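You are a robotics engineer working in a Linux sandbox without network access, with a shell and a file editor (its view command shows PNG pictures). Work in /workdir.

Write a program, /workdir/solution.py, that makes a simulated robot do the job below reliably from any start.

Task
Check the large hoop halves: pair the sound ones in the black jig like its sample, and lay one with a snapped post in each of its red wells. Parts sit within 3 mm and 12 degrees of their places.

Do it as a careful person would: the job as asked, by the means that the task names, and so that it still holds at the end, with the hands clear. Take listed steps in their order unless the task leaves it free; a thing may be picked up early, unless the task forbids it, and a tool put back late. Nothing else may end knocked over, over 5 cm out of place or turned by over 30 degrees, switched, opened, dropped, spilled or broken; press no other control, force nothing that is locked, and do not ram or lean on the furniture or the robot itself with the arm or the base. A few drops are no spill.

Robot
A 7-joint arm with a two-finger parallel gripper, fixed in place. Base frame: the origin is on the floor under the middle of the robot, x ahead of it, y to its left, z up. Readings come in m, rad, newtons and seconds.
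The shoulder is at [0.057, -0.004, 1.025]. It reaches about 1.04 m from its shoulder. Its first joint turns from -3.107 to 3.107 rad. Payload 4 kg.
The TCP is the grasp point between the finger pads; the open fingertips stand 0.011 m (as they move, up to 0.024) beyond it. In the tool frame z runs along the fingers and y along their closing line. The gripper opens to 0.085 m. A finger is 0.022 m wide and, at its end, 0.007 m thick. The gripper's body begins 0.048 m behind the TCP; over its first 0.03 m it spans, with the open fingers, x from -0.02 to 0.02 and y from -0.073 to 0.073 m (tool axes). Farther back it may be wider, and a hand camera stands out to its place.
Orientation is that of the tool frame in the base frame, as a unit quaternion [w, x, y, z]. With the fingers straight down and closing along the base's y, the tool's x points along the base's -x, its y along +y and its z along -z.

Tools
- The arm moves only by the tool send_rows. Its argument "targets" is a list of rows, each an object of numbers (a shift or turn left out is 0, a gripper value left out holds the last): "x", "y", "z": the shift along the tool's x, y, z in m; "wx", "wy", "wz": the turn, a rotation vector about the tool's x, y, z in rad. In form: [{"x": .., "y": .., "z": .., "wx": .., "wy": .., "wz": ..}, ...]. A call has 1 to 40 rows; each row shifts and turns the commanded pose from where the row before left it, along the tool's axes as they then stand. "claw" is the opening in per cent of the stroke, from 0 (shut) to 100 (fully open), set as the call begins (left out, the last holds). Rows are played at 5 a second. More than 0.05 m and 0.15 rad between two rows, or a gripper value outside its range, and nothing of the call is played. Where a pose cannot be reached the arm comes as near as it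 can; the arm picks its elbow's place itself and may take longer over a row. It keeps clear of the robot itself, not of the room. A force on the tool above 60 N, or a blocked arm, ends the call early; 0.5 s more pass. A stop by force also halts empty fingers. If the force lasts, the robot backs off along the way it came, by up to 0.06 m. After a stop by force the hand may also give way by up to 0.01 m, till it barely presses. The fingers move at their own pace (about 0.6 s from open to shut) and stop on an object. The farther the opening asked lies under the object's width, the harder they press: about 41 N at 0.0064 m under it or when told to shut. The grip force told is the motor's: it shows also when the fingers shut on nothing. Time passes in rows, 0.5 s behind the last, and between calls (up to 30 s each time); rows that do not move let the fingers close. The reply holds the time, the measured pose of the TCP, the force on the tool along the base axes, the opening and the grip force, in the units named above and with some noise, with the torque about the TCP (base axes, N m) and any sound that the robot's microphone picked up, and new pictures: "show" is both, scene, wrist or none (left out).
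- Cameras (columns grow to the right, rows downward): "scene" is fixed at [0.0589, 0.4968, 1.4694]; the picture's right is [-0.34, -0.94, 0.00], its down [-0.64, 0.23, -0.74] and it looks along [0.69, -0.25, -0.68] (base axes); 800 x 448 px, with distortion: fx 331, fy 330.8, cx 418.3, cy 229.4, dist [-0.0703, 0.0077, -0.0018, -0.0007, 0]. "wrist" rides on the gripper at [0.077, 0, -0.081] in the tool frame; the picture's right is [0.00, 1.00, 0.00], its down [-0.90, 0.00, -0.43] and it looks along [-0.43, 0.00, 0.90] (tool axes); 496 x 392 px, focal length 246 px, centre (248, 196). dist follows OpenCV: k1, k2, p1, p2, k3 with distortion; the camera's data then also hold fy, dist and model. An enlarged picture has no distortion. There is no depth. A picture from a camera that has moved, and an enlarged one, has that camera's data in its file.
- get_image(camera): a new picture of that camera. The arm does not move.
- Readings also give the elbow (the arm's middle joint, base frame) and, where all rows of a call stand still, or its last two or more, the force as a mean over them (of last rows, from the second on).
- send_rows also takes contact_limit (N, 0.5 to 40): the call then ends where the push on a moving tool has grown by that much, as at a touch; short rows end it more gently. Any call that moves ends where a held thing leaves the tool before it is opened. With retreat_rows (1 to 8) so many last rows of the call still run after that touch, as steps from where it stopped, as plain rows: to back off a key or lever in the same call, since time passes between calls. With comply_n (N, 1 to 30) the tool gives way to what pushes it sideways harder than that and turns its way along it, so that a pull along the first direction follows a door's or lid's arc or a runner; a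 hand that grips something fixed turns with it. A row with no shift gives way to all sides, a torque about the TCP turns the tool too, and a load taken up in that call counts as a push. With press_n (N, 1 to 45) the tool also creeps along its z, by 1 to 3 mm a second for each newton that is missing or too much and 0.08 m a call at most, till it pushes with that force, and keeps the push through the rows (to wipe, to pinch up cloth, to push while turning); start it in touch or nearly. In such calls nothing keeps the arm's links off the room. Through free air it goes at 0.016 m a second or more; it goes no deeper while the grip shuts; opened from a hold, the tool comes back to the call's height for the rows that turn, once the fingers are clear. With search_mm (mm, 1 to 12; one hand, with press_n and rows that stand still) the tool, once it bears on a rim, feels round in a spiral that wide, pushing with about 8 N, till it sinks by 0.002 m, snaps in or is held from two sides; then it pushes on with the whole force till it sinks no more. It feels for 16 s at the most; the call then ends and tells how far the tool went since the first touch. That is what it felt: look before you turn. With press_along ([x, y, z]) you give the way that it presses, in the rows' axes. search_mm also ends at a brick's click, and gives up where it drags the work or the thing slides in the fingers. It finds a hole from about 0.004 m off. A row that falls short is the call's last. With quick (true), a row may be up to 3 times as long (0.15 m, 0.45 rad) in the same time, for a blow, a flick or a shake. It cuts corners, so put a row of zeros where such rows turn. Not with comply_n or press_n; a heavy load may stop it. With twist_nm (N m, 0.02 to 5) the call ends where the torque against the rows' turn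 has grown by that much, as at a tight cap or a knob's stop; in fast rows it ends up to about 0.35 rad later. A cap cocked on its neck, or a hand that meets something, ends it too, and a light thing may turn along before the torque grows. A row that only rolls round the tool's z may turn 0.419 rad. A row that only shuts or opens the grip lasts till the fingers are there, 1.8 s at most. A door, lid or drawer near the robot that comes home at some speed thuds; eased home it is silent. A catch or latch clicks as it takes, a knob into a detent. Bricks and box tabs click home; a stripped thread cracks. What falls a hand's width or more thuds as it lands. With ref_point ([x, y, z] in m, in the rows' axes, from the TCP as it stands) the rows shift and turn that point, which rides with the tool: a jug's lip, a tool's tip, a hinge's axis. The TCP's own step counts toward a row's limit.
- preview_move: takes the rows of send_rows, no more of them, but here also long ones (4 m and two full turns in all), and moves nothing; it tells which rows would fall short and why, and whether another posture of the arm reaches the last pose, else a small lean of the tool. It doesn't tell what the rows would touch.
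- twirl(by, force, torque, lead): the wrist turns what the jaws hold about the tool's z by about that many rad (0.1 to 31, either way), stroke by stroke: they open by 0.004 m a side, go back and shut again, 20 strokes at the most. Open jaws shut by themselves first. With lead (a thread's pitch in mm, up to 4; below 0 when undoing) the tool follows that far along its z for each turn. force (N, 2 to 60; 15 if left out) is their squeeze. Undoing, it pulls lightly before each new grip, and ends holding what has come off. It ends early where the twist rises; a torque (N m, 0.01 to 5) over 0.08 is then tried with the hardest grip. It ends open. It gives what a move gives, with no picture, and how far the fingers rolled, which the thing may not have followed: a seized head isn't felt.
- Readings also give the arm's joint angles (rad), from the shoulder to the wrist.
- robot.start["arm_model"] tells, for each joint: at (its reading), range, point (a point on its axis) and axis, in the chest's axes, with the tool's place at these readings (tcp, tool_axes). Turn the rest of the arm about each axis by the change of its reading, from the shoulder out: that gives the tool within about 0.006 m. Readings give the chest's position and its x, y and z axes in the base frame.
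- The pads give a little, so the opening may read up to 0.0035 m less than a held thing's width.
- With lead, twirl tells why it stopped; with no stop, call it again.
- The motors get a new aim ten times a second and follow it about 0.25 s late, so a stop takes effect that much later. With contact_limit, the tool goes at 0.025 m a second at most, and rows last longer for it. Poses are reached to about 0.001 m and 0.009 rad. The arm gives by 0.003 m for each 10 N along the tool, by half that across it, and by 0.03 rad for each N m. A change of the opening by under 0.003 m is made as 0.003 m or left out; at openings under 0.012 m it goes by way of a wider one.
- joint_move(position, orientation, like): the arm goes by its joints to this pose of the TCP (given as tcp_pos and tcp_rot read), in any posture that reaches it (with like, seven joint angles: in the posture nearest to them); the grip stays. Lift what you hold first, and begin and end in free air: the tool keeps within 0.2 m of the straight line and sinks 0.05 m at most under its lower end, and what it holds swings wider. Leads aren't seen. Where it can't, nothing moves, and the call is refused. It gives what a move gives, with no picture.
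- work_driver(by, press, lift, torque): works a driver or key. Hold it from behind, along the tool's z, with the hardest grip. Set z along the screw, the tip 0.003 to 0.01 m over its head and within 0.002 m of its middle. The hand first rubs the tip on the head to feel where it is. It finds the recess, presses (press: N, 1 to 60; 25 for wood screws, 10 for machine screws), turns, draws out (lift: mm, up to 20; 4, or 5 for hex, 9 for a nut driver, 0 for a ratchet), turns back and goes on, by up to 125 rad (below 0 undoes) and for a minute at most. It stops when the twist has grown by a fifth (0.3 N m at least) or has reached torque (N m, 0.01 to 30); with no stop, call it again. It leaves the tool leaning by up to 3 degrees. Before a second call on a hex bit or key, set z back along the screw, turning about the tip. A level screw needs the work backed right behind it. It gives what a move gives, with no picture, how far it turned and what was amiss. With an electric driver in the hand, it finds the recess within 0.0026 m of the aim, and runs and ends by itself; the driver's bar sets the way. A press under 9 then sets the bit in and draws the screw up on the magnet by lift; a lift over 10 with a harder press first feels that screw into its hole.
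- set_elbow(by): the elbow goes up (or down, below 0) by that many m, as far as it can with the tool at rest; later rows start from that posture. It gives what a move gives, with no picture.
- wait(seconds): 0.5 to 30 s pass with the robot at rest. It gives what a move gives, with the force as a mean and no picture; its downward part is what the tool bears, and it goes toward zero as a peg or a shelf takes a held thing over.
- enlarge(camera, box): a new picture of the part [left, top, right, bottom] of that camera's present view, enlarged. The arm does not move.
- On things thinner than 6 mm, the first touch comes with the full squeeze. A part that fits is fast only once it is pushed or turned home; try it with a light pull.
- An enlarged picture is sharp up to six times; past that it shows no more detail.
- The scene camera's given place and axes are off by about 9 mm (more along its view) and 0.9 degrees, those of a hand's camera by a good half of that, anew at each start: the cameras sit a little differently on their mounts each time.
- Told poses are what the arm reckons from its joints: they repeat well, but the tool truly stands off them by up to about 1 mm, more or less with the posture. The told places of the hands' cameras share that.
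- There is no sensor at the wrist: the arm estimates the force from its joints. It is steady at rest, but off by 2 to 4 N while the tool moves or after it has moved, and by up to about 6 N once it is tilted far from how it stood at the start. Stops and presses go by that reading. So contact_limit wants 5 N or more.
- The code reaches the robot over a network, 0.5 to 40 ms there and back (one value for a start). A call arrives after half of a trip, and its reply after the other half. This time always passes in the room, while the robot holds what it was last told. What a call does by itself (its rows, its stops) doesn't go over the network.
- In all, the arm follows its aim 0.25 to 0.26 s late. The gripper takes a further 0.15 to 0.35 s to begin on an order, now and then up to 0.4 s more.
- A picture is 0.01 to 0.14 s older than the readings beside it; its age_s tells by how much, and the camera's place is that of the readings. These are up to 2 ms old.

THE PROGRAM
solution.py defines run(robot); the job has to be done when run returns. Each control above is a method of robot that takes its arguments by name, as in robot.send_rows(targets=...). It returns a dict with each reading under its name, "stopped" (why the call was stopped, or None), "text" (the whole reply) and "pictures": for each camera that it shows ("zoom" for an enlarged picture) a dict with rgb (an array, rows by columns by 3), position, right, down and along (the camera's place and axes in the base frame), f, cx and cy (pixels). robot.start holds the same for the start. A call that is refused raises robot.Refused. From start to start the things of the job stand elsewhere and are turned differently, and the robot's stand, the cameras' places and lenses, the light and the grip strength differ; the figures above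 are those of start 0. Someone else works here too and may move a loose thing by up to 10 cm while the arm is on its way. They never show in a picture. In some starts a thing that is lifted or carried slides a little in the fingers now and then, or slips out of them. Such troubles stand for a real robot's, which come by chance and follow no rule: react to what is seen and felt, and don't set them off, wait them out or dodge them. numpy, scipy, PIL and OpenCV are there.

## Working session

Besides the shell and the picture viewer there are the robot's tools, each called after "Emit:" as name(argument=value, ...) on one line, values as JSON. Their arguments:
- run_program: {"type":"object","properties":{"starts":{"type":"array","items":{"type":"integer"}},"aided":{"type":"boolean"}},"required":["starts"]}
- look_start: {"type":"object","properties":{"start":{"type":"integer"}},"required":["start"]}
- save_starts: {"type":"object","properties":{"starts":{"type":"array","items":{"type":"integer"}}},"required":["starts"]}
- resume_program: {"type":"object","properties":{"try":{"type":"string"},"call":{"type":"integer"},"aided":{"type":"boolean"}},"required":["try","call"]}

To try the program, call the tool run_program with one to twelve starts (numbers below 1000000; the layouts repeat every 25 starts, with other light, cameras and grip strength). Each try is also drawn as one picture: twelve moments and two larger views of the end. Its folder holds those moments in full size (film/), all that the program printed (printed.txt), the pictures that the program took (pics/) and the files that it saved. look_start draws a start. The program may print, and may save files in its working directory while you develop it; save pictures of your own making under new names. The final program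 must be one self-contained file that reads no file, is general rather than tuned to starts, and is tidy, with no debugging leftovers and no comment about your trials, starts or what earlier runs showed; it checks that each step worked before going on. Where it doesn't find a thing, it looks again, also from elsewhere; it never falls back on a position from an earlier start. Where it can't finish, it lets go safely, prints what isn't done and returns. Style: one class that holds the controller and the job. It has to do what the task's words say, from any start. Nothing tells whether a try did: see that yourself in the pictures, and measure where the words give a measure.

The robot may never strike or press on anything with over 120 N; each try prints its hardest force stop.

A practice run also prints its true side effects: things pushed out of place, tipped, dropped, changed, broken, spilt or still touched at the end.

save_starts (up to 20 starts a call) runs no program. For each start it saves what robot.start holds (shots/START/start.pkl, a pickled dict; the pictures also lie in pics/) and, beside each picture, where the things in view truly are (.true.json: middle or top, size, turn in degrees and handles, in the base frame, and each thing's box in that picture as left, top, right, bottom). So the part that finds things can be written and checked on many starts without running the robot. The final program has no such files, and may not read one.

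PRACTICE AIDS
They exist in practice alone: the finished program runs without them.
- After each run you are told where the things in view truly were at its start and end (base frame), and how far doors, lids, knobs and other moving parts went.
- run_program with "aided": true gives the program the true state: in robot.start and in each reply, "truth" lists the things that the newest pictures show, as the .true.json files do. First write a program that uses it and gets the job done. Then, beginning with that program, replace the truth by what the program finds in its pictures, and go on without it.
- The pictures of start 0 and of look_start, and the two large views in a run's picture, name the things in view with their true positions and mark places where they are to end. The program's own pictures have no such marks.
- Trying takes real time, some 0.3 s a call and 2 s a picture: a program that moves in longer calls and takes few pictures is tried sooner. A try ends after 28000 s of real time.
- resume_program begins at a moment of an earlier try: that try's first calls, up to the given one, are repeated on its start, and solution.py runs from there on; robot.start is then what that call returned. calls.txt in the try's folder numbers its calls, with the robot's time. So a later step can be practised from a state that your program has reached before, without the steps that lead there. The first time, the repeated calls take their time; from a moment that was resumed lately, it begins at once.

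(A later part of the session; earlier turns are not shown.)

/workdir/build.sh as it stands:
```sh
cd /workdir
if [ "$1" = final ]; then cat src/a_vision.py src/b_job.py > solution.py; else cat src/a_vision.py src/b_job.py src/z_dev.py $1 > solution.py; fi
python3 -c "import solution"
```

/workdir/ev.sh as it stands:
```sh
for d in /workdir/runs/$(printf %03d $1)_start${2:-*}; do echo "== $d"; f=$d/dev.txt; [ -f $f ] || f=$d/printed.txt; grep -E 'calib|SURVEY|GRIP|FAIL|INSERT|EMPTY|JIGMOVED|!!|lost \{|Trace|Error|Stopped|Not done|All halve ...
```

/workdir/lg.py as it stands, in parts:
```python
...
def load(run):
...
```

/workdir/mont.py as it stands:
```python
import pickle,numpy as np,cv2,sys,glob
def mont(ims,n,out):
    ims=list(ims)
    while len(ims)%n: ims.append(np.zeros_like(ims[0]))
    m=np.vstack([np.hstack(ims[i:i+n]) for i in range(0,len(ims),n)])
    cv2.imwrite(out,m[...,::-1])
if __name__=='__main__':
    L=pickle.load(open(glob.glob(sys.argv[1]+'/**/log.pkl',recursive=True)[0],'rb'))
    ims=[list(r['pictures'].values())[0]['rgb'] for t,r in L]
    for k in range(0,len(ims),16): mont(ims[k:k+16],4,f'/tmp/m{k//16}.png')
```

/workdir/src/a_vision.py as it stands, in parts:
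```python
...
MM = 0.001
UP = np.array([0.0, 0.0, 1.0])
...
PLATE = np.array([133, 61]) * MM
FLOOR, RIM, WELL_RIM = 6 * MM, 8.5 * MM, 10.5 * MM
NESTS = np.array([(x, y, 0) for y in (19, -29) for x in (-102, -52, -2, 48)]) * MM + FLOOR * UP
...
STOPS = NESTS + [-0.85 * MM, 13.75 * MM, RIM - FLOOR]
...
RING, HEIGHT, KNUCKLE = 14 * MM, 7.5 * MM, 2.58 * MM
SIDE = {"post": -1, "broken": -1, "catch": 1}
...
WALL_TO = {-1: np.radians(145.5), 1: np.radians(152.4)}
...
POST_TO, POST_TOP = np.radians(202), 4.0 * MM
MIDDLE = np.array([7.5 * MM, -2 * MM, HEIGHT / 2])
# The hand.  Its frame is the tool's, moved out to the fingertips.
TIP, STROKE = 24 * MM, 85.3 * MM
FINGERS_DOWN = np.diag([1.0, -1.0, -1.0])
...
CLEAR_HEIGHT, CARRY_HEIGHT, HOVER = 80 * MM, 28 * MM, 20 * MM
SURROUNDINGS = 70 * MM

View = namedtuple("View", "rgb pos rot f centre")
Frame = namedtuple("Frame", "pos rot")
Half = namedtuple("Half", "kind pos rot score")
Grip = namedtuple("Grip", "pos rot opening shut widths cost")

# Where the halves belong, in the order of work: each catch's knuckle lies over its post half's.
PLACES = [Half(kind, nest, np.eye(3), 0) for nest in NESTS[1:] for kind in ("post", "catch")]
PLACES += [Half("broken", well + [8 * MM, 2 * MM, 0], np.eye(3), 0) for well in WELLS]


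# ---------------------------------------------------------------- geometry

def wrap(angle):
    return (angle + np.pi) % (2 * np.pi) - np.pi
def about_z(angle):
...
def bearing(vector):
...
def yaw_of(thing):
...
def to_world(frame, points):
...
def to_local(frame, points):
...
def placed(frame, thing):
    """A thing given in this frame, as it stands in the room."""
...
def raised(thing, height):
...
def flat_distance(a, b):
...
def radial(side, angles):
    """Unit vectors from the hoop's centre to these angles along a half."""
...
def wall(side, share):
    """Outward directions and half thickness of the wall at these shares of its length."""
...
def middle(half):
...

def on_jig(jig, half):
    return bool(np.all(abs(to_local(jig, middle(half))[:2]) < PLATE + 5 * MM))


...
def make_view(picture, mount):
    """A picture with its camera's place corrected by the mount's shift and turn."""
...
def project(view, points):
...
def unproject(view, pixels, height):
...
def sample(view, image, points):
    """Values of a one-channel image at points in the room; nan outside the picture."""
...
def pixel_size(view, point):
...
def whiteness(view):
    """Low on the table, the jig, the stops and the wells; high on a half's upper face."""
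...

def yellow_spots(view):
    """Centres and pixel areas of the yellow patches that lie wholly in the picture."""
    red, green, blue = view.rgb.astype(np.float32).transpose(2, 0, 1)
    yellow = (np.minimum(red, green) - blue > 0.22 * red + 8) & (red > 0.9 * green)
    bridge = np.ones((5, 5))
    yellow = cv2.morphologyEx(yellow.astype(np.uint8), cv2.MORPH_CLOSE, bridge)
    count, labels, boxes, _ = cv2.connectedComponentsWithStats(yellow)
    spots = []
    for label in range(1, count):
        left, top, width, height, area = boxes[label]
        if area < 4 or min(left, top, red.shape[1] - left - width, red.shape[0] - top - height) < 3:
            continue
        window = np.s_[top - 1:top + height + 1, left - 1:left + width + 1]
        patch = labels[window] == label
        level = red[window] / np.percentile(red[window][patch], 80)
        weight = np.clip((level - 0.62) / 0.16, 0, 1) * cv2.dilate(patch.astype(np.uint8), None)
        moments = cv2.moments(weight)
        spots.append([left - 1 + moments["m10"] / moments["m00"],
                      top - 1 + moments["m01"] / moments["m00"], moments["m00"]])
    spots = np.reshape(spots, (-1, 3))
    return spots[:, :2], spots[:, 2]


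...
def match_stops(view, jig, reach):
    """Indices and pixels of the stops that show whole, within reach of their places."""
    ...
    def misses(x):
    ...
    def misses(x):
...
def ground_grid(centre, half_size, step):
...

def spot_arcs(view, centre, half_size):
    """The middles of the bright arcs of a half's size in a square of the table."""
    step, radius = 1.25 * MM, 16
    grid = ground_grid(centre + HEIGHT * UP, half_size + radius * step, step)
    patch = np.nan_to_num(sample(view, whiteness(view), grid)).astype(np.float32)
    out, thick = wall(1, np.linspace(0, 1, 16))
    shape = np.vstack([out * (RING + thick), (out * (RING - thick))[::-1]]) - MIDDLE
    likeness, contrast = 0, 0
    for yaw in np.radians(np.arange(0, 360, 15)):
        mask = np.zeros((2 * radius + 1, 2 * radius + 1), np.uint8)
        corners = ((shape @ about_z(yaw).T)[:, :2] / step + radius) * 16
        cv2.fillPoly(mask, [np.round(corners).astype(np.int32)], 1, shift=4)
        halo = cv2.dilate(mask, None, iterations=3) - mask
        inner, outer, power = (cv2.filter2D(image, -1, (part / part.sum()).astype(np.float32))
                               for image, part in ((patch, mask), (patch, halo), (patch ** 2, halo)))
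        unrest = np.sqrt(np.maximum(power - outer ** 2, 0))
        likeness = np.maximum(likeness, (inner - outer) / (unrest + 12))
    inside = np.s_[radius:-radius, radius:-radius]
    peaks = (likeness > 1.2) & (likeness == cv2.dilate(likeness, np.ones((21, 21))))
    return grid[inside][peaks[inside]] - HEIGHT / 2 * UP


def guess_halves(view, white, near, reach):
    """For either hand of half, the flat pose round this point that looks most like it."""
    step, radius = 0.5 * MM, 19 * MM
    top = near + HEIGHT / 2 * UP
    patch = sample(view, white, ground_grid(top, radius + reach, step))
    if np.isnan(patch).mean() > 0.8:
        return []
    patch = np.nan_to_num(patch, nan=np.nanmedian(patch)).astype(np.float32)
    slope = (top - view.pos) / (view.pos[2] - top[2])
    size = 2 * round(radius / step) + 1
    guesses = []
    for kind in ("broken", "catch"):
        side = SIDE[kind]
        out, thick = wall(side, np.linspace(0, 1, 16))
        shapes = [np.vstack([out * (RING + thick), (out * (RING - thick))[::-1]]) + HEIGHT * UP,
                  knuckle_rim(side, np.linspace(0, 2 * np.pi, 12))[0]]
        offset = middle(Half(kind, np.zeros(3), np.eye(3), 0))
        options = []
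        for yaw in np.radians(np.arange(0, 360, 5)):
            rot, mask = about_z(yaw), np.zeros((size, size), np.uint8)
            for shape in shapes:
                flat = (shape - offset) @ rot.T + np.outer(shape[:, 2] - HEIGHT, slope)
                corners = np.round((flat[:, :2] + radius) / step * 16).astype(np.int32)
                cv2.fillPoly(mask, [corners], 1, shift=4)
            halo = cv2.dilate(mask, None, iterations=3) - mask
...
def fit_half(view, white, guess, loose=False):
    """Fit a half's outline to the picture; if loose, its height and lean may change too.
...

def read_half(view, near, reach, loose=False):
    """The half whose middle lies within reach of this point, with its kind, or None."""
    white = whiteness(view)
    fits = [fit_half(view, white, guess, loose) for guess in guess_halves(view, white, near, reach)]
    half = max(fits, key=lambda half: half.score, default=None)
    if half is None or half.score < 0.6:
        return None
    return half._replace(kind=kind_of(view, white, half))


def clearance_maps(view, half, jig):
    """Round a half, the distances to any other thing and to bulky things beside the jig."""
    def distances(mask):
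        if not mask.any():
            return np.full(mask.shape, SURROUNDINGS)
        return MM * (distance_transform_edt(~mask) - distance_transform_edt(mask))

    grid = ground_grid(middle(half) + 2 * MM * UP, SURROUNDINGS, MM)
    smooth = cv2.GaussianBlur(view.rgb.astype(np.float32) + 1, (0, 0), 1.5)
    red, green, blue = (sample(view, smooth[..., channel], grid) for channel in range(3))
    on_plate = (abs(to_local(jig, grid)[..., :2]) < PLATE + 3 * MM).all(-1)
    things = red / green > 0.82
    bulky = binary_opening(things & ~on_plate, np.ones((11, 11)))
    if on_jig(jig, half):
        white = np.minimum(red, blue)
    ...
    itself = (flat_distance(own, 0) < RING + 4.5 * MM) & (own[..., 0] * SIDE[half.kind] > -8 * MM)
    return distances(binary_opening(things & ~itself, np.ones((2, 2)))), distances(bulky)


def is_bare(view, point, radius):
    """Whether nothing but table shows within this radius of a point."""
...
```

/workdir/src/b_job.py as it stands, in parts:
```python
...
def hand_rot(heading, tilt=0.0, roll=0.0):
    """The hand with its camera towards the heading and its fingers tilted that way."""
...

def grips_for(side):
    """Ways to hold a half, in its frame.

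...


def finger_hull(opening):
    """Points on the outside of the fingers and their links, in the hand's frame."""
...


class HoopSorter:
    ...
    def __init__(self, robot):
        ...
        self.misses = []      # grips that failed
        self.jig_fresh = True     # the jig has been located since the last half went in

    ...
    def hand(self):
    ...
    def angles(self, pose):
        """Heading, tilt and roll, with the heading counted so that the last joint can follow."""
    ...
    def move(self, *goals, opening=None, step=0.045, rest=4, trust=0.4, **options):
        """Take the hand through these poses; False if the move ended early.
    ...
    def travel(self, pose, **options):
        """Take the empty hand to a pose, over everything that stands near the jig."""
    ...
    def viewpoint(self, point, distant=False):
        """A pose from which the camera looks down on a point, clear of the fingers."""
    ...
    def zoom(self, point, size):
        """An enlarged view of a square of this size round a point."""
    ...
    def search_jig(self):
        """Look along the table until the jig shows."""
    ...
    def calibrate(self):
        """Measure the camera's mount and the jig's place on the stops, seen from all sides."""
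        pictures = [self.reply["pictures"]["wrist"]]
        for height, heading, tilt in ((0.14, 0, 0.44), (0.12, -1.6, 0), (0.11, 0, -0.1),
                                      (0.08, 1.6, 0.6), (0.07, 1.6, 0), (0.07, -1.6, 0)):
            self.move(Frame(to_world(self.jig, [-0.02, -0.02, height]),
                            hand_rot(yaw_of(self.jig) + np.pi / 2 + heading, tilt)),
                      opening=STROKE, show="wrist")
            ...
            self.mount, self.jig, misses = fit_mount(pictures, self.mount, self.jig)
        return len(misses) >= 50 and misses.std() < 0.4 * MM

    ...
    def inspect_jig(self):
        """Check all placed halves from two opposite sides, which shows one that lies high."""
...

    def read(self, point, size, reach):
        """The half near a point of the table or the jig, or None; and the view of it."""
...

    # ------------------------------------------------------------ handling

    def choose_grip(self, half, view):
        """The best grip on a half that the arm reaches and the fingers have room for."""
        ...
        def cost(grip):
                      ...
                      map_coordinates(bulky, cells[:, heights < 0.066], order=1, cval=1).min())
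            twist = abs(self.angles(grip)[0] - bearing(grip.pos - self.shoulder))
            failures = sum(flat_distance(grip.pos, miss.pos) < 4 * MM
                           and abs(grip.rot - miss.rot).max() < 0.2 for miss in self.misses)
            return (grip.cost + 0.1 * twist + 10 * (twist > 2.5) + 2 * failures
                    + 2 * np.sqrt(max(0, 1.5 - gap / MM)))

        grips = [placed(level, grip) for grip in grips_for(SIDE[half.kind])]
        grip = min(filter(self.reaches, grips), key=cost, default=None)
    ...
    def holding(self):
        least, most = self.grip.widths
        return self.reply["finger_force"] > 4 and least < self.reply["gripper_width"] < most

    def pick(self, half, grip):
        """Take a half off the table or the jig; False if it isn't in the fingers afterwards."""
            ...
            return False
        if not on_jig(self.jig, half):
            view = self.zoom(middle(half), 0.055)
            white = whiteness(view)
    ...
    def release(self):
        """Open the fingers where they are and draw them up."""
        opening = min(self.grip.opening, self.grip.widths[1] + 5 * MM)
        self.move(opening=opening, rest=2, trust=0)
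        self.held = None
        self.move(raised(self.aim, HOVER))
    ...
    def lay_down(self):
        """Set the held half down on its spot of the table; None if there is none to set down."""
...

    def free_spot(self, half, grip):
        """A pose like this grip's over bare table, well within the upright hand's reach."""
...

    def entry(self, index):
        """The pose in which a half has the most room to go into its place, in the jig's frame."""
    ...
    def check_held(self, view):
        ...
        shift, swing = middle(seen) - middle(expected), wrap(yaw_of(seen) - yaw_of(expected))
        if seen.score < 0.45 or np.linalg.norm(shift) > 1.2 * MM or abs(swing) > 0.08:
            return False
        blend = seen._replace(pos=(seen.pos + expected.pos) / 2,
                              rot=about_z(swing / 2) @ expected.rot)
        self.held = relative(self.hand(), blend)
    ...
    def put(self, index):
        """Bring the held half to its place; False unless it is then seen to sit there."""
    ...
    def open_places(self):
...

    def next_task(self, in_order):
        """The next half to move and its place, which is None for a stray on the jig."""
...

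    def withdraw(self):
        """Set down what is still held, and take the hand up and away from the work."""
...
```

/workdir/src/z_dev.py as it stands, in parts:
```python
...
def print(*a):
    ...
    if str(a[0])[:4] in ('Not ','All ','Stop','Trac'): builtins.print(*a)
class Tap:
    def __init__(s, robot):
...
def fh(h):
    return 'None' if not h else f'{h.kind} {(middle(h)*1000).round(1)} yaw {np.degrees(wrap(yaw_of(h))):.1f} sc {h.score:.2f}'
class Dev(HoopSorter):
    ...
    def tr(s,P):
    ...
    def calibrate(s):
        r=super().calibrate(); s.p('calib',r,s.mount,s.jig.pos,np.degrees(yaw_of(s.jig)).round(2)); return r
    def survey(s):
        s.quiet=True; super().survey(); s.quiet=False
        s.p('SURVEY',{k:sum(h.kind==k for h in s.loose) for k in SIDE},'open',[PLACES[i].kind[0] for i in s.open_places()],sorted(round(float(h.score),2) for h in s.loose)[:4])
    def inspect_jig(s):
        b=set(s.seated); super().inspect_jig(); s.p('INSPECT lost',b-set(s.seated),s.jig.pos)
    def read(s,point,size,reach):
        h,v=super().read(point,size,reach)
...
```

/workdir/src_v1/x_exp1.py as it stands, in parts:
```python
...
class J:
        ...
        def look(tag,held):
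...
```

View /tmp/m.png

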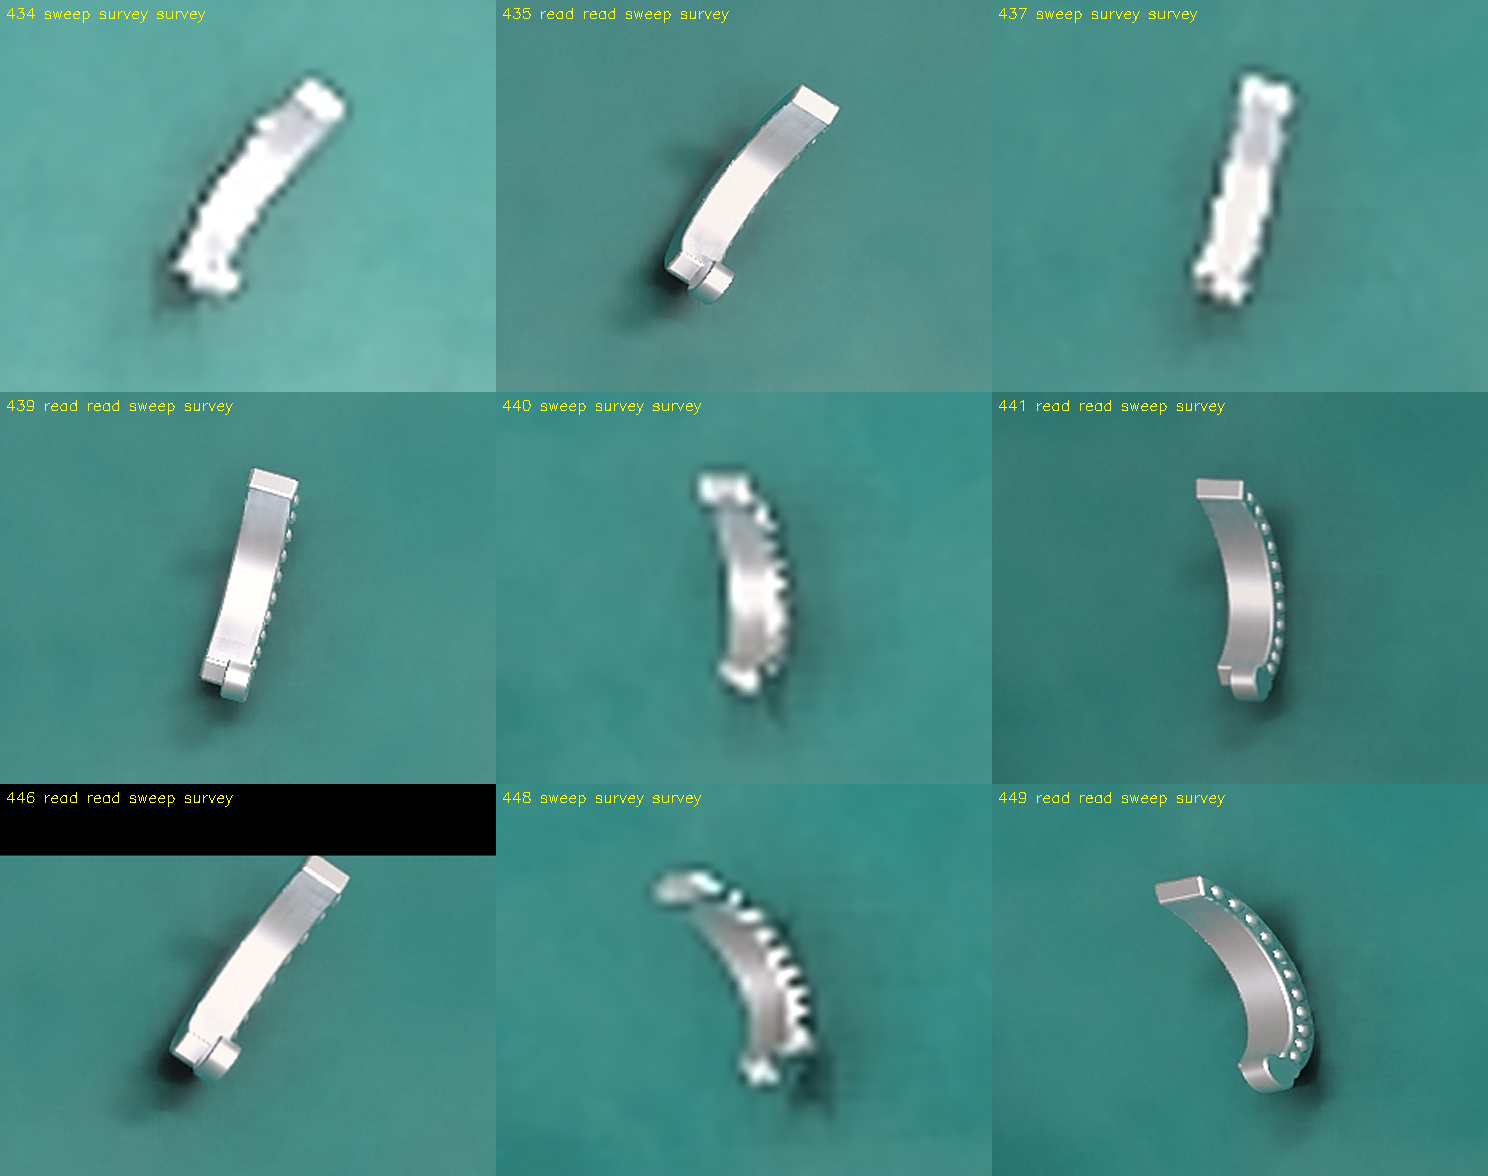

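```bash
cd /workdir && cat > t13.py <<'E'
from lg import *
import os
def cal_pics(run):
    f=f'/tmp/cal_{run}.pkl'
    if not os.path.exists(f):
        L=load(run);i=[k for k,e in enumerate(L) if 'calibrate' in e['stack']]
        T=[t for t in L[i[0]]['truth'] if 'jig' in t['name']][0]
        pickle.dump(([e['pic'] for e in L[i[0]-1:i[-1]+1]],L[i[-1]+1]['mount'],tuple(L[i[-1]+1]['jig']),T),open(f,'wb'))
    p,m,j,T=pickle.load(open(f,'rb'));return p,m,Frame(*j),T
if __name__=='__main__':
  for run in sys.argv[1:]:
    pics,mount,jig,T=cal_pics(run);print(run,mount*1000,jig.pos*1000,np.degrees(yaw_of(jig)))
    for p in pics:
        v=make_view(p,mount);s,px=match_stops(v,jig,.003);m=(unproject(v,px,jig.pos[2]+RIM)-to_world(jig,STOPS[s]))[:,:2]/MM
        print('  ',len(s),len(match_stops(v,jig,.0012)[0]),m.mean(0).round(2),m.std(0).round(2))
E
python3 t13.py 13:10 13:14 13:19
```

```text
13:10 [-0.983 -1.298  3.623  8.399 11.717 -6.159] [575.583 150.11  759.361] -89.17592094367932
   0 0 [nan nan] [nan nan]
   8 8 [-0.37  0.04] [0.06 0.12]
   8 8 [ 0.24 -0.34] [0.13 0.12]
   8 8 [-0.33 -0.11] [0.09 0.15]
   8 8 [0.05 0.21] [0.27 0.17]
   8 7 [0.36 0.12] [0.17 0.21]
   8 8 [ 0.12 -0.01] [0.18 0.11]
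13:14 [ 1.202  1.847 11.957  6.801  2.582  7.209] [724.12  -50.782 758.542] -90.1429231235314
   8 8 [ 0.04 -0.  ] [0.19 0.17]
   8 8 [-0.16 -0.  ] [0.07 0.11]
   8 8 [0.02 0.04] [0.05 0.11]
   8 8 [-0.15 -0.04] [0.06 0.06]
   8 8 [0.3  0.04] [0.13 0.19]
   8 8 [-0.12  0.09] [0.11 0.1 ]
   8 8 [ 0.11 -0.13] [0.07 0.11]
13:19 [-1.145 -0.155  5.581  1.166 -9.962 -5.384] [724.965 -50.057 760.287] -90.0055341810142
   7 5 [0.01 0.  ] [0.05 0.06]
   8 8 [-0.02 -0.07] [0.07 0.14]
   7 7 [ 0.02 -0.02] [0.03 0.11]
   8 8 [-0.01  0.02] [0.14 0.07]
   8 8 [-0.05  0.02] [0.07 0.08]
   8 8 [0.07 0.05] [0.12 0.1 ]
   8 8 [0.03 0.03] [0.09 0.21]/workdir/t13.py:15: RuntimeWarning: Mean of empty slice.
  print('  ',len(s),len(match_stops(v,jig,.0012)[0]),m.mean(0).round(2),m.std(0).round(2))
numpy/_core/_methods.py:136: RuntimeWarning: invalid value encountered in divide
  ret = um.true_divide(
numpy/_core/_methods.py:222: RuntimeWarning: Degrees of freedom <= 0 for slice
  ret = _var(a, axis=axis, dtype=dtype, out=out, ddof=ddof,
numpy/_core/_methods.py:180: RuntimeWarning: invalid value encountered in divide
  arrmean = um.true_divide(arrmean, div, out=arrmean,
numpy/_core/_methods.py:211: RuntimeWarning: invalid value encountered in divide
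  ret = um.true_divide(
```

```bash
cd /workdir && for s in 9 16 17; do grep -B3 -A3 ' INSERT' runs/013_start$s/dev.txt | grep -v drift | cut -c1-170; done; cat > st.py <<'E'
import re,sys,glob,numpy as np
np.set_printoptions(suppress=True,linewidth=200,precision=2)
num=lambda s:[float(x) for x in re.findall(r'-?\d+\.?\d*',s)]
for f in sorted(glob.glob(f'runs/{int(sys.argv[1]):03d}_*/dev.txt')):
    H,S,none=[],[],0
    for l in open(f):
        l=l.split('|')[0].partition('] ')[2]
        if l.startswith(' held') and 'None' not in l: H.append(num(l))
        if l.startswith(' sits') and num(l)[0]<14:
            S.append(num(l)[:6]); none+='None' in l
    H,S=np.array(H),np.array(S)
    print(f[5:-8],len(H),'held',H[:,:3].mean(0),H[:,:3].std(0),'min sc',H[:,3].min(),'align',H[:,5:7].mean(0),H[:,5:7].std(0),'| sits sc',S[:,4].min(),'ov',S[:,5].max(),'none',none)
E
python3 st.py 13; grep -B3 -A2 'PICKFAIL' runs/013_start9/dev.txt runs/013_start11/dev.txt | cut -c1-190; grep -A3 'out of reach' runs/013_start12/dev.txt
```

```text
[77 106]  read post [517.4 -58.  763.4] yaw -15.4 sc 0.89 | T post h [0.52, -0.057, 0.764] -16.0 0
[82 114]  pick 0.0285 17.0 z 3.4
[84 118]  held [-0.32  0.26] 0.1 0.76 0.0285 align [0.36 0.12] 780.4 | T post h [0.694, 0.108, 0.781] -91.0 0
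[92 131]  INSERT True 2 8 [0.16 0.06 0.31] -0.2 [-0.9, 0.0, -0.3]
[95 134]  sits 0 [0.22 0.34] -1.2 sc 0.9 ov -1.18 al [0.36 0.36] | T post h [0.694, 0.107, 0.77] -91.0 0
[95 134] HANDLE 1 catch [ 517.3 -147.1  763.4] yaw -146.7 sc 1.00
--
[313 469]  read catch [569.8 219.1 763.4] yaw -163.1 sc 1.00 | T beaded [0.571, 0.219, 0.764] -163.0 0
[318 478]  pick 0.0312 17.5 z 2.7
[320 482]  held [0.1  0.17] 0.0 0.77 0.0312 align [0.   0.36] 780.5 | T beaded [0.644, 0.097, 0.781] -90.0 0
[330 498]  INSERT True 2 10 [ 0.45  0.38 -0.44] -0.1 [-0.8, 1.8, 1.4]
[333 500]  sits 8 [0.25 0.31] -2.0 sc 0.81 ov -1.21 al [0.24 0.36] | T post h [0.646, 0.108, 0.77] -92.0 0
[333 500]  sits 9 [-0.23  0.35] -0.3 sc 1.0 ov -1.17 al [0.24 0.36] | T beaded [0.645, 0.096, 0.77] -90.0 0
[211 327]  read post [ 595.4 -331.6  764. ] yaw 6.4 sc 0.91 | T post h [0.598, -0.33, 0.764] 7.0 0
[217 339]  pick 0.0284 20.3 z 3.0
[219 343]  held [ 0.65 -0.18] -0.2 0.74 0.0284 align [-0.12 -0.  ] 780.7 | T post h [0.647, 0.106, 0.781] -92.0 1
[231 361]  INSERT True 4 12 [-0.18 -0.01 -0.03] -0.2 [1.0, 1.9, 1.5]
[234 364]  sits 6 [0.24 0.41] -1.8 sc 0.87 ov -1.18 al [0.12 0.  ] | T post h [0.646, 0.107, 0.77] -92.0 0
[234 364] HANDLE 7 catch [563.1 361.9 764. ] yaw 112.4 sc 1.00
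[230 386]  read post [658.  277.2 763.8] yaw 24.0 sc 0.91 | T post h [0.66, 0.28, 0.764] 24.0 0
[235 395]  pick 0.0284 18.6 z 3.6
[237 400]  held [0.39 0.14] -0.3 0.71 0.0284 align [ 0.24 -0.12] 780.1 | T post h [0.646, 0.007, 0.78] -92.0 0
[247 415]  INSERT True 4 10 [-0.49 -0.12  0.11] -0.1 [-0.8, -1.3, 0.1]
[250 418]  sits 10 [0.   0.03] -2.4 sc 0.86 ov -0.97 al [0.12 0.12] | T post h [0.646, 0.007, 0.77] -93.0 0
[250 418] HANDLE 11 catch [ 718.4 -168.7  763.8] yaw -90.7 sc 1.00
013_start10 14 held [-0.02 -0.73 -0.13] [0.31 0.16 0.69] min sc 0.62 align [-0.13 -0.17] [0.33 0.74] | sits sc 0.74 ov -0.5 none 0
013_start11 14 held [-0.08 -0.04 -0.12] [0.39 0.17 0.49] min sc 0.67 align [-0.06  0.  ] [0.33 0.21] | sits sc 0.76 ov 0.07 none 0
013_start12 14 held [-0.08 -0.04 -0.36] [0.26 0.19 0.72] min sc 0.6 align [-0.11  0.  ] [0.33 0.25] | sits sc 0.7 ov -0.32 none 0
013_start13 14 held [-0.11  0.01 -0.09] [0.31 0.16 0.68] min sc 0.66 align [-0.26 -0.01] [0.2  0.19] | sits sc 0.74 ov 0.15 none 0
013_start14 14 held [-0.02 -0.15 -0.21] [0.37 0.27 0.59] min sc 0.69 align [ 0.15 -0.19] [0.23 0.32] | sits sc 0.71 ov -0.27 none 0
013_start15 14 held [ 0.01  0.07 -0.06] [0.32 0.23 0.65] min sc 0.66 align [-0.02 -0.03] [0.2  0.19] | sits sc 0.76 ov -0.33 none 0
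013_start16 14 held [-0.15 -0.06 -0.12] [0.45 0.17 0.45] min sc 0.66 align [-0.21 -0.  ] [0.25 0.25] | sits sc 0.74 ov -0.25 none 2
013_start17 14 held [-0.04  0.12 -0.04] [0.42 0.12 0.48] min sc 0.67 align [-0.18 -0.05] [0.26 0.2 ] | sits sc 0.74 ov -0.15 none 0
013_start18 14 held [ 0.1  -0.11  0.02] [0.37 0.15 0.48] min sc 0.62 align [0.11 0.09] [0.22 0.26] | sits sc 0.76 ov -0.22 none 0
013_start19 14 held [ 0.17  0.07 -0.14] [0.35 0.16 0.73] min sc 0.67 align [-0.07  0.08] [0.26 0.22] | sits sc 0.73 ov -0.21 none 0
013_start9 13 held [-0.2   0.02 -0.1 ] [0.35 0.2  0.49] min sc 0.67 align [0.23 0.21] [0.23 0.24] | sits sc 0.73 ov -0.46 none 0
runs/013_start9/dev.txt-[40 64] SURVEY {'post': 7, 'broken': 2, 'catch': 7} open ['p', 'c', 'p', 'c', 'p', 'c', 'p', 'c', 'p', 'c', 'p', 'c', 'p', 'c', 'b', 'b'] [0.77, 0.89, 0.9, 0.94]
runs/013_start9/dev.txt-[40 64] HANDLE 0 post [517.3  48.4 763.4] yaw -11.5 sc 0.97
runs/013_start9/dev.txt-[42 67]  read post [516.9  48.4 763.4] yaw -11.5 sc 0.91 | T post h [0.52, 0.049, 0.764] -12.0 0
runs/013_start9/dev.txt:[45 72]  PICKFAIL 0.038 0.1 z 23.4
runs/013_start9/dev.txt-[45 72] SETBACK
runs/013_start9/dev.txt-[46 75]  jig [-0.34  0.19  0.  ] -0.02 8
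--
runs/013_start11/dev.txt-[349 575] HANDLE 15 broken [ 841.5 -243.   764.2] yaw 68.8 sc 1.00
runs/013_start11/dev.txt-[351 580]  read broken [ 841.3 -242.9  764.2] yaw 68.9 sc 0.90 | T broken [0.842, -0.242, 0.764] 69.0 0
runs/013_start11/dev.txt-[351 580]  GRIP (2.55, array([-0.02,  0.55,  0.  ]), 0.019) r 0.818
runs/013_start11/dev.txt:[356 589]  PICKFAIL 0.0192 0.0 z 27.8
runs/013_start11/dev.txt-[356 589] SETBACK
runs/013_start11/dev.txt-[357 592]  jig [-0.07 -0.32  0.  ] -0.02 8
   !! 46 send_rows ['out of reach, approached as far as the arm can: row 1 (row 1: joint 6 at its end (1 is at the shoulder); short by 0.013 m and 0.0 rad)'] [0.5603, 0.254, 0.8198] 0.038 [0.176, 1.468, -0.592, 0.276, 0.049, 2.042, 2.344]
[49 90]  read post [553.8  -6.9 763.7] yaw 91.3 sc 0.89 | T post h [0.553, -0.005, 0.764] 91.0 0
[54 100]  pick 0.0284 28.8 z 3.1
[56 106]  held [ 0.14 -0.41] -0.2 0.61 0.0284 align [-0.12 -0.36] 779.6 | T post h [0.693, 0.107, 0.78] -91.0 0
```

```bash
cd /workdir && cat > st2.py <<'E'
import re,sys,glob,numpy as np
np.set_printoptions(suppress=True,linewidth=200,precision=2)
num=lambda s:[float(x) for x in re.findall(r'-?\d+\.?\d*',s)]
R=[]
for f in sorted(f for a in sys.argv[1:] for f in glob.glob(f'runs/{int(a):03d}_*/dev.txt')):
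    cur=None
    for l in open(f):
        l=l.split('|')[0].partition('] ')[2]
        if l.startswith('calib'): jy=num(l)[-1]
        if l.startswith('HANDLE'): cur={'i':None if 'None' in l else int(num(l)[0])}
        elif cur is None: continue
        elif l.startswith(' held'): cur['h']=num(l)
        elif l.startswith(' insert'): cur['in']=num(l)[2:6]
        elif l.startswith(' drift'): cur['d']=num(l)
        elif l.startswith(' sits') and 'in' in cur and num(l)[0]==cur['i'] and cur['i']<14 and cur['i']%2==0:
            s=np.sign(np.cos(np.radians(cur['d'][3]-jy)));x=num(l)
            R.append([s,s*cur['h'][0],-s*cur['h'][1],cur['h'][2],x[1]-cur['in'][0],x[2]-.35-cur['in'][1],x[3]+.86-cur['in'][3],*cur['d'][:2],*cur['in'][:3]]);cur=None
R=np.array(R)
for s in (-1,1):
    r=R[R[:,0]==s];print(s,len(r),r.mean(0),r.std(0))
    for k in range(3):
        A=np.c_[r[:,1+k],np.ones(len(r)),r[:,7+min(k,1)]];c=np.linalg.lstsq(A,r[:,4+k],rcond=None)[0];print('  ',k,c,(A@c-r[:,4+k]).std().round(2))
E
python3 st2.py 13
```

```text
-1 43 [-1.    0.11 -0.16 -0.42 -0.09 -0.34 -0.28  0.01  0.02  0.04  0.01 -0.13] [0.   0.38 0.22 0.41 0.29 0.25 0.42 0.09 0.1  0.28 0.32 0.3 ]
   0 [ 0.36 -0.13  0.2 ] 0.25
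   1 [-0.07 -0.36  0.22] 0.25
   2 [ 0.19 -0.19 -0.39] 0.41
1 31 [ 1.    0.03  0.06 -0.41  0.15  0.05 -0.32  0.    0.01  0.02 -0.03 -0.17] [0.   0.35 0.34 0.71 0.19 0.23 0.41 0.11 0.09 0.21 0.3  0.27]
   0 [0.05 0.15 0.21] 0.19
   1 [0.22 0.02 1.02] 0.19
   2 [-0.17 -0.39  0.5 ] 0.39
```

```bash
cd /workdir && cp -r src src_v2 && python3 - <<'E'
a=open('src/a_vision.py').read()
a=a.replace('Half = namedtuple("Half", "kind pos rot score")','Half = namedtuple("Half", "kind pos rot score lie", defaults=(np.eye(3), 0, "flat"))')
a=a.replace("Half(kind, nest, np.eye(3), 0)","Half(kind, nest)").replace(", 0], np.eye(3), 0) for well",", 0]) for well").replace("Half(kind, np.zeros(3), np.eye(3), 0)","Half(kind, np.zeros(3))")
a=a.replace('''

# ---------------------------------------------------------------- geometry''','''SAMPLE = [Half(kind, NESTS[0]) for kind in ("post", "catch")]


# ---------------------------------------------------------------- geometry''')
a=a.replace('''def yellow_spots(view):''','''def unexplained(view, jig, halves):
    """The whiteness, with these halves and the jig's labels painted out."""
    white = whiteness(view)
    mask = np.zeros(white.shape, np.uint8)
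    labels = [(x, y, FLOOR) for x in (-PLATE[0], PLATE[0]) for y in (42 * MM, PLATE[1])]
    pieces = [to_world(jig, labels)]
    for half in halves:
        end = POST_TO if half.kind == "post" else WALL_TO[1]
        out = radial(SIDE[half.kind], np.linspace(-0.25, end + 0.1, 14))
        ring = np.stack([out * (RING + across) + height * UP
                         for across in (-3 * MM, 3 * MM) for height in (2 * MM, HEIGHT)], 1)
        pieces += list(to_world(half, np.concatenate([ring[:-1], ring[1:]], 1)))
    for piece in pieces:
        cv2.fillConvexPoly(mask, cv2.convexHull(np.round(project(view, piece)).astype(np.int32)), 1)
    size = int(7 * MM / pixel_size(view, unproject(view, view.centre, jig.pos[2]))) + 3
    return np.where(cv2.dilate(mask, None), cv2.erode(white, np.ones((size, size))), white)


def yellow_spots(view):''')
a=a.replace("def spot_arcs(view, centre, half_size):","def spot_arcs(view, white, centre, half_size):").replace("patch = np.nan_to_num(sample(view, whiteness(view), grid)).astype(np.float32)","patch = np.nan_to_num(sample(view, white, grid))")
a=a.replace("    likeness, contrast = 0, 0\n","    likeness = 0\n")
a=a.replace('''def guess_halves(''','''def spot_lumps(view, white, centre, half_size):
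    """The bright patches of a half's length in a square of the table, as halves on edge."""
    step = 0.8 * MM
    grid = ground_grid(centre + RIM * UP, half_size, step)
    patch = np.nan_to_num(sample(view, white, grid), nan=255)
    relief = cv2.morphologyEx(patch, cv2.MORPH_TOPHAT, np.ones((21, 21)))
    bright = cv2.morphologyEx((relief > 45).astype(np.uint8), cv2.MORPH_CLOSE, np.ones((5, 5)))
    lumps = []
    for contour in cv2.findContours(bright, cv2.RETR_LIST, cv2.CHAIN_APPROX_SIMPLE)[0]:
        corners = cv2.boxPoints(cv2.minAreaRect(contour)) * step + grid[0, 0, :2]
        short, long = sorted(np.diff(corners[:3], axis=0), key=np.linalg.norm)
        if 20 * MM < np.hypot(*long) < 42 * MM and 4 * MM < np.hypot(*short) < 22 * MM:
            lump = Half("broken", np.zeros(3), about_z(bearing(short)), lie="standing")
            lumps.append(lump._replace(pos=np.r_[corners.mean(0) - middle(lump)[:2], centre[2]]))
    return lumps


def guess_halves(''')
a=a.replace('''def read_half(view, near, reach, loose=False):''','''def read_half(view, novel, near, reach, loose):''').replace("    fits = [fit_half(view, white, guess, loose) for guess in guess_halves(view, white, near, reach)]","    fits = [fit_half(view, white, guess, loose) for guess in guess_halves(view, novel, near, reach)]")
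a=a.replace('''def read_half(''','''def underside_shows(view, half):
    return 0


def read_half(''')
a=a.replace('''    return distances(binary_opening(things & ~itself''','''    if half.lie == "standing":
        itself = flat_distance(grid, middle(half)) < 21 * MM
    return distances(binary_opening(things & ~itself''')
open('src/a_vision.py','w').write(a)

b=open('src/b_job.py').read()
old=b[b.index("def grips_for"):b.index("def finger_hull")]
new='''def make_grip(point, heading, tilt, opening, shut, cost):
    """A grip at a point given in mm; tilted, the pads' lower corner is at that point."""
    rot = hand_rot(np.radians(heading), tilt)
    return Grip(np.array(point) * MM + PAD * np.sign(tilt) * rot[:, 0], rot, opening * MM, shut * MM, cost)


def grips_for(half):
    """Ways to hold a half, in its frame.

    Those at no cost suit its next step: into the jig, or a quarter turn towards lying flat.
    The others serve to fetch a half that lies far off, hemmed in or awkwardly turned.
    """
    side = SIDE[half.kind]
    if half.lie == "standing":
        x, y, _ = to_local(half, middle(half)) / MM
        yield make_grip((x - 6, y, 7.5), 180, 0, 40, 22, 0)
        for heading, tilt in itertools.product((0, 90, 180, 270), (0, 0.55, 0.8)):
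            jaws = (24, 0) if heading % 180 else (42, 20)
            yield make_grip((x, y, 3.5), heading, tilt, *jaws, 1 + tilt + jaws[1] / 100)
        return
    (x, y), heading, shut = {-1: ((-6.0, -1.2), 14, 22.7), 1: ((3.3, -1.4), -14, 25.6)}[side]
    upturned = half.lie == "upturned"
    if upturned:
        shut = 22.7
        yield make_grip((4.5 * side, y, 2), heading + 90 - 90 * side, STEEP, 38, shut, 0)
    aside = about_z(np.radians(heading))[:, 0] * (8.3 if side > 0 else 0)    # clears the post half
    for flip in (0, 180):
        yield make_grip(aside + (x, y, 3), heading + flip, 0, 38, shut, 1.0 * upturned)
        yield make_grip((10.5 * side, -2, 3), 80 * side + flip, 0, 19, 2, 1.5)
        for tilt in (0.55, 0.8):
            yield make_grip((x, y, 2), heading + flip, tilt, 38, shut, 1 + tilt)
            for angle in (45, 70, 95, 120):
                point = 13 * radial(side, np.radians(angle)) + 2.3 * UP
                yield make_grip(point, side * angle + flip, tilt, 19, 0, 2 + tilt)


'''
b=b.replace(old,new)
b=b.replace('''        for height, heading, tilt in ((0.14, 0, 0.44), (0.12, -1.6, 0), (0.11, 0, -0.1),
                                      (0.08, 1.6, 0.6), (0.07, 1.6, 0), (0.07, -1.6, 0)):
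            self.move(Frame(to_world(self.jig, [-0.02, -0.02, height]),
''','''        for along, height, heading, tilt in (
                (-0.02, 0.14, 0, 0.44), (-0.02, 0.12, -1.6, 0), (-0.08, 0.07, -1.6, 0.6),
                (0.02, 0.06, -1.6, -0.2), (0.06, 0.1, 0, 0), (-0.11, 0.1, 0, 0),
                (-0.06, 0.06, 1.6, -0.2), (0.03, 0.07, 1.6, 0.6), (0.02, 0.06, 1.6, 0)):
            self.move(Frame(to_world(self.jig, [along, -0.02, height]),
''').replace("len(misses) >= 50 and misses.std() < 0.4 * MM","len(misses) >= 70 and misses.std() < 0.5 * MM")
b=b.replace("""        self.jig_fresh = True ""","""        self.mishaps = []     # where the hand was when something went wrong
        self.jig_fresh = True """)
old=b[b.index("    def read("):b.index("    # ------------------------------------------------------------ handling")]
new='''    def in_place(self):
        return [placed(self.jig, half) for half in SAMPLE + list(self.seated.values())]

    def is_new(self, point, gap):
        return all(flat_distance(point, middle(half)) > gap for half in self.in_place() + self.loose)

    def read(self, point, size, reach):
        """The flat half near a point of the table or the jig, or None; and the view of it."""
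        stray = np.all(abs(to_local(self.jig, point)[:2]) < PLATE + 5 * MM)
        point = np.r_[point[:2], self.jig.pos[2] + HEIGHT / 2 + stray * (FLOOR + RIM) / 2]
        view = self.zoom(point, size)
        novel = unexplained(view, self.jig, self.in_place())
        return read_half(view, novel, point, reach, stray), view

    def look_at(self, listed):
        """A listed half as it is seen from close by, or None; and the view of it."""
        point = np.r_[middle(listed)[:2], self.jig.pos[2]]
        self.travel(self.viewpoint(point + HEIGHT / 2 * UP), opening=38 * MM, rest=2)
        half, view = self.read(point, 2 * SURROUNDINGS, 6 * MM)
        if half is not None:
            return half._replace(lie="upturned") if listed.lie == "upturned" else half, view
        for lump in spot_lumps(view, unexplained(view, self.jig, self.in_place()), point, 0.05):
            if listed.lie == "standing" and flat_distance(middle(lump), point) < 10 * MM:
                swing = about_z(np.pi * (lump.rot[:, 0] @ listed.rot[:, 0] < 0))
                return placed(Frame(middle(lump) - swing @ middle(lump), swing), lump), view
        return None, view

    def sweep(self, depth, spacing):
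        """Look along the jig from high up and list the new halves; returns other bright lumps."""
        lumps = []
        for along in spacing * np.arange(-2, 3):
            self.travel(self.viewpoint(to_world(self.jig, [along, depth, 0]), distant=True),
                        opening=0, rest=1, show="wrist")
            view, centre = self.view(), to_world(self.jig, [along, depth + 0.08, 0])
            novel = unexplained(view, self.jig, self.in_place())
            lumps += spot_lumps(view, novel, centre, 0.2)
            for point in spot_arcs(view, novel, centre, 0.26):
                half = self.is_new(point, 11 * MM) and self.read(point, 0.07, 8 * MM)[0]
                if half and self.is_new(middle(half), 5 * MM):
                    self.loose.append(half)
        return lumps

    def check_lumps(self, lumps):
        """While a half is missing, look closely at the lumps near where something went wrong."""
        def distance(lump):
            return min((flat_distance(middle(lump), spot) for spot in self.mishaps), default=np.inf)

        lumps = sorted((lump for lump in lumps if distance(lump) < 0.16), key=distance)
        while lumps and len(self.loose) < len(self.open_places()):
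            point = middle(lumps[0])
            half = self.is_new(point, 8 * MM) and self.look_at(lumps[0])[0]
            if half and self.is_new(middle(half), 5 * MM):
                self.loose.append(half)
            lumps = [lump for lump in lumps if flat_distance(middle(lump), point) > 8 * MM]

    def check_kinds(self):
        """Look closely at a kind that is over: an upturned half passes for the other hand."""
        def surplus():
            return Counter(half.kind for half in self.loose) - wanted

        wanted = Counter(PLACES[index].kind for index in self.open_places())
        if any(half.lie != "flat" or on_jig(self.jig, half) for half in self.loose):
            return
        for kind in surplus():
            looks = [self.look_at(half) for half in self.loose if half.kind == kind]
            looks = [(underside_shows(view, half), half) for half, view in looks if half]
            self.loose = [half for half in self.loose if half.kind != kind]
            for _, half in sorted(looks, key=lambda look: look[0]):
                self.loose.append(half)
                if half.kind == kind != "post" and kind in surplus():
                    self.loose[-1] = half._replace(lie="upturned")

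    def survey(self):
        """Find and check every half that doesn't yet sit in its place."""
        self.loose = []
        for depth, spacing in ((-0.06, 0.15), (-0.15, 0.2), (0.03, 0.12)):
            self.check_lumps(self.sweep(depth, spacing))
            self.check_kinds()
            if len(self.loose) >= len(self.open_places()):
                break

'''
b=b.replace(old,new)
b=b.replace("grips_for(SIDE[half.kind])","grips_for(half)")
b=b.replace('''            twist = abs(self.angles(grip)[0] - bearing(grip.pos - self.shoulder))
''','''            heading, tilt, _ = self.angles(grip)
            twist = abs(heading - bearing(grip.pos - self.shoulder))
''').replace("10 * (twist > 2.5)","10 * (twist > 2.5 - min(tilt, 0.55))")
b=b.replace('''        least, most = self.grip.widths
        return self.reply["finger_force"] > 4 and least < self.reply["gripper_width"] < most
''','''        """Whether a half is between the fingers, and squarely so if it is bound for the jig."""
        square = self.held.lie == "flat" and not self.grip.cost
        least, most = (4.6 * MM, 32 * MM) if square else (1.5 * MM, self.grip.opening - MM)
        return (self.reply["finger_force"] > 4
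                and self.grip.shut + least < self.reply["gripper_width"] < most)
''')
b=b.replace('''        opening = min(self.grip.opening, self.grip.widths[1] + 5 * MM)
        self.move(opening=opening, rest=2, trust=0)
''','''        self.move(opening=self.grip.opening - MM, rest=2, trust=0)
''')
b=b.replace('''        if not on_jig(self.jig, half):
            view = self.zoom(middle(half), 0.055)''','''        if half.lie != "standing" and not on_jig(self.jig, half):
            view = self.zoom(middle(half), 0.055)''')
old=b[b.index("    def free_spot("):b.index("    def entry(")]
new='''    def free_spot(self, near):
        """A point of bare table, well within the upright hand's reach."""
        spots = to_world(self.jig, [(x, y, 0) for x in np.arange(-0.3, 0.31, 0.02)
                                    for y in np.arange(-0.15, 0, 0.02)
                                    if abs(x) > 0.19 or y < -0.11])
        taken = [middle(half) for half in self.loose] + [near]
        for _ in range(8):
            room = flat_distance(spots[:, None], np.array(taken)).min(1)
            merit = (20 * np.minimum(room, 0.06) - 0.5 * flat_distance(spots, near)
                     - 2 * abs(flat_distance(spots, self.shoulder) - 0.6))
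            spot = spots[merit.argmax()]
            self.travel(self.viewpoint(spot), rest=1)
            if is_bare(self.zoom(spot, 0.1), spot, 0.038):
                return spot
            taken.append(spot)
        raise RuntimeError("there is no free spot on the table")

    def landing(self, half, grip):
        """The pose of the hand that leaves a half on a free spot, better fit for its next step."""
        spot = self.free_spot(grip.pos)
        heading, tilt, _ = self.angles(grip)
        outward = bearing(grip.pos - self.shoulder)
        twist, facing = heading - outward, wrap(yaw_of(half) - outward)
        height = grip.pos[2] - spot[2] - FLOOR * on_jig(self.jig, half)
        if not grip.cost:
            twist, (tilt, height) = np.copysign(1.4, twist), QUARTER_TURNS[half.lie]
        elif half.lie != "flat":
            twist = np.clip(twist + np.copysign(np.pi / 2, facing) - facing, -1.7, 1.7)
        return Frame(spot + height * UP, hand_rot(bearing(spot - self.shoulder) + twist, tilt))

'''
b=b.replace(old,new)
b=b.replace('''        blend = seen._replace(pos=(seen.pos + expected.pos) / 2,
                              rot=about_z(swing / 2) @ expected.rot)''','''        blend = seen._replace(pos=0.75 * seen.pos + 0.25 * expected.pos,
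                              rot=about_z(0.75 * swing) @ expected.rot)''').replace("abs(swing) > 0.08","abs(swing) > 0.07")
old=b[b.index("    def next_task("):b.index("    def withdraw(")]
new='''    def next_task(self, in_order=True):
        """The next half to move and its place, which is None if it has to be laid right first."""
        def effort(half):
            gaps = [flat_distance(middle(half), middle(other))
                    for other in self.loose if other is not half]
            return flat_distance(half.pos, self.shoulder) - 5 * min(gaps + [0.06])

        def failures(task):
            return sum(flat_distance(middle(task[0]), miss.pos) < 0.02 for miss in self.misses) // 3

        strays = [half for half in self.loose if on_jig(self.jig, half)]
        others = sorted((half for half in self.loose if not on_jig(self.jig, half)), key=effort)
        tasks = [(half, None) for half in sorted(strays, key=lambda half: half.kind != "catch")]
        tasks += [(half, None) for half in others if half.lie != "flat"]
        pairing = any(PLACES[index].kind != "broken" for index in self.open_places())
        for index in self.open_places():
            place = placed(self.jig, PLACES[index])
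            ready = {"post": True, "catch": index - 1 in self.seated,
                     "broken": not (pairing and in_order)}[place.kind]
            if ready and all(flat_distance(middle(half), place.pos) > 0.04 for half in strays):
                tasks += [(half, index) for half in others
                          if (half.kind, half.lie) == (place.kind, "flat")]
        return min(tasks, key=failures, default=None)

    def handle(self, listed, index):
        """Put a half in its place, or first lay it so that it can be gripped well.

        False if things may no longer lie as they are listed.
        """
        self.loose = [half for half in self.loose if half is not listed]
        half, view = self.look_at(listed)
        grip = half and self.choose_grip(half, view)
        if grip is None or half.lie != listed.lie:
            return False
        ready = half.lie == "flat" and not grip.cost
        if ready and (index is None or half.kind != PLACES[index].kind):
            self.loose.append(half)
            return True
        self.spot = grip if ready else self.landing(half, grip)
        if not self.pick(half, grip):
            self.misses.append(grip)
            return False
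        if ready and self.put(index):
            return True
        laid = self.lay_down()
        if laid is None or ready or on_jig(self.jig, half):
            return False
        if not grip.cost:
            if half.lie == "standing":
                return False
            ahead = about_z(self.angles(self.spot)[0])
            laid = standing_half(np.r_[middle(laid)[:2], self.jig.pos[2]], ahead)
        self.loose.append(laid)
        return True

    def work(self):
        for _ in range(3):
            self.jig = self.search_jig()
            if self.calibrate():
                break
        else:
            raise RuntimeError("the jig can't be measured well enough")
        most, fruitless = 0, 0
        while self.open_places() and fruitless < 12:
            self.survey()
            task = self.next_task() or self.next_task(in_order=False)
            fruitless += 1 if task else 6
            for _ in range(3 * len(PLACES)):
                if task is None:
                    break
                if not self.handle(*task):
                    self.mishaps.append(self.hand().pos)
                    break
                task = self.next_task()
            self.inspect_jig()
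            if len(self.seated) > most:
                most, fruitless = len(self.seated), 0

'''
b=b.replace(old,new)
open('src/b_job.py','w').write(b)

a=open('src/a_vision.py').read()
a=a.replace('"pos rot opening shut widths cost"','"pos rot opening shut cost"').replace("TIP, STROKE = 24 * MM, 85.3 * MM","TIP, STROKE, PAD = 24 * MM, 85.3 * MM, 11 * MM")
a=a.replace("SURROUNDINGS = 70 * MM\n","""SURROUNDINGS = 70 * MM

# A half lies flat, upturned or standing on its outer wall.  It is righted in quarter turns,
# which end with the hand at this tilt and height.
STEEP = 0.95
QUARTER_TURNS = {"upturned": (-0.45, 8 * MM), "standing": (STEEP, 13 * MM)}
""")
a=a.replace('''            lump = Half("broken", np.zeros(3), about_z(bearing(short)), lie="standing")
            lumps.append(lump._replace(pos=np.r_[corners.mean(0) - middle(lump)[:2], centre[2]]))
''','''            lumps.append(standing_half(np.r_[corners.mean(0), centre[2]], about_z(bearing(short))))
''')
a=a.replace('''def on_jig(''','''def standing_half(point, rot):
    """A half of unknown kind on edge at this point, along y, to be laid down towards x."""
    return Half("catch", point - rot @ (MIDDLE * [1, 1, 0]), rot, lie="standing")


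def on_jig(''')
open('src/a_vision.py','w').write(a)

d=open('src/z_dev.py').read()
d=d.replace("f'{h.kind} {(middle","f'{h.kind if h.lie==\"flat\" else h.lie.upper()+h.kind[0]} {(middle")
d=d.replace("{k:sum(h.kind==k for h in s.loose) for k in SIDE}","dict(Counter(('J' if on_jig(s.jig,h) else '')+(h.kind if h.lie=='flat' else h.lie) for h in s.loose))")
d=d.replace("    def choose_grip","""    def look_at(s,l):
        h,v=super().look_at(l)
        if l.lie!='flat' or on_jig(s.jig,l) or getattr(s,'quiet',0): s.p(' LOOK',l.lie,fh(h),h and h.lie!='standing' and round(underside_shows(v,h),2),s.tr(middle(l)))
        return h,v
    def choose_grip""")
d=d.replace("s.p('calib',r,s.mount,s.jig.pos,np.degrees(yaw_of(s.jig)).round(2)); return r","""s.p('calib',r,s.mount,s.jig.pos,np.degrees(yaw_of(s.jig)).round(2))
        if FEEL:
            for k,hd in ((5,np.pi),(2,0)):
                P=placed(s.jig,Frame(NESTS[k]+(RIM-FLOOR)*UP,hand_rot(hd)))
                s.move(raised(P,.03),opening=.03); s.move(raised(P,.003)); s.move(raised(P,-.002),step=.001,trust=0)
                s.p('!! feel',((s.hand().pos-P.pos)*1000).round(1),s.reply['wrist_force']); s.move(raised(P,.03))
        return r""").replace("class Tap:","FEEL=False\nclass Tap:")
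open('src/z_dev.py','w').write(d)
E
cat > src/x3.py <<'E'

FEEL=True
class Dev(Dev):
    def work(s):
        s.jig=s.search_jig(); s.calibrate(); s.survey()
        for kind in ('catch','post','broken'):
            h=min((h for h in s.loose if h.kind==kind and h.lie=='flat' and h.score>0),key=lambda h:flat_distance(h.pos,s.shoulder))
            s.loose=[x for x in s.loose if x is not h]+[h._replace(lie='upturned')]
            for _ in range(7):
                if not s.handle(s.loose[-1],None): break
            P=s.hand().pos
            s.travel(s.viewpoint(np.r_[P[:2],s.jig.pos[2]])); h,v=s.read(P,.14,.02)
            s.p('!! RESULT',kind,fh(h),[(t['name'][:4],t['tilt']) for t in s.robot.truth if flat_distance(t['centre'],P)<.03])
            if h: s.look_at(h); s.zoom(middle(h),.06); s.loose.append(h._replace(score=0))
E
sed -i 's/GRIP|FAIL/GRIP|LOOK|FAIL/' ev.sh; sh build.sh src/x3.py
```

```text
(no output)
```

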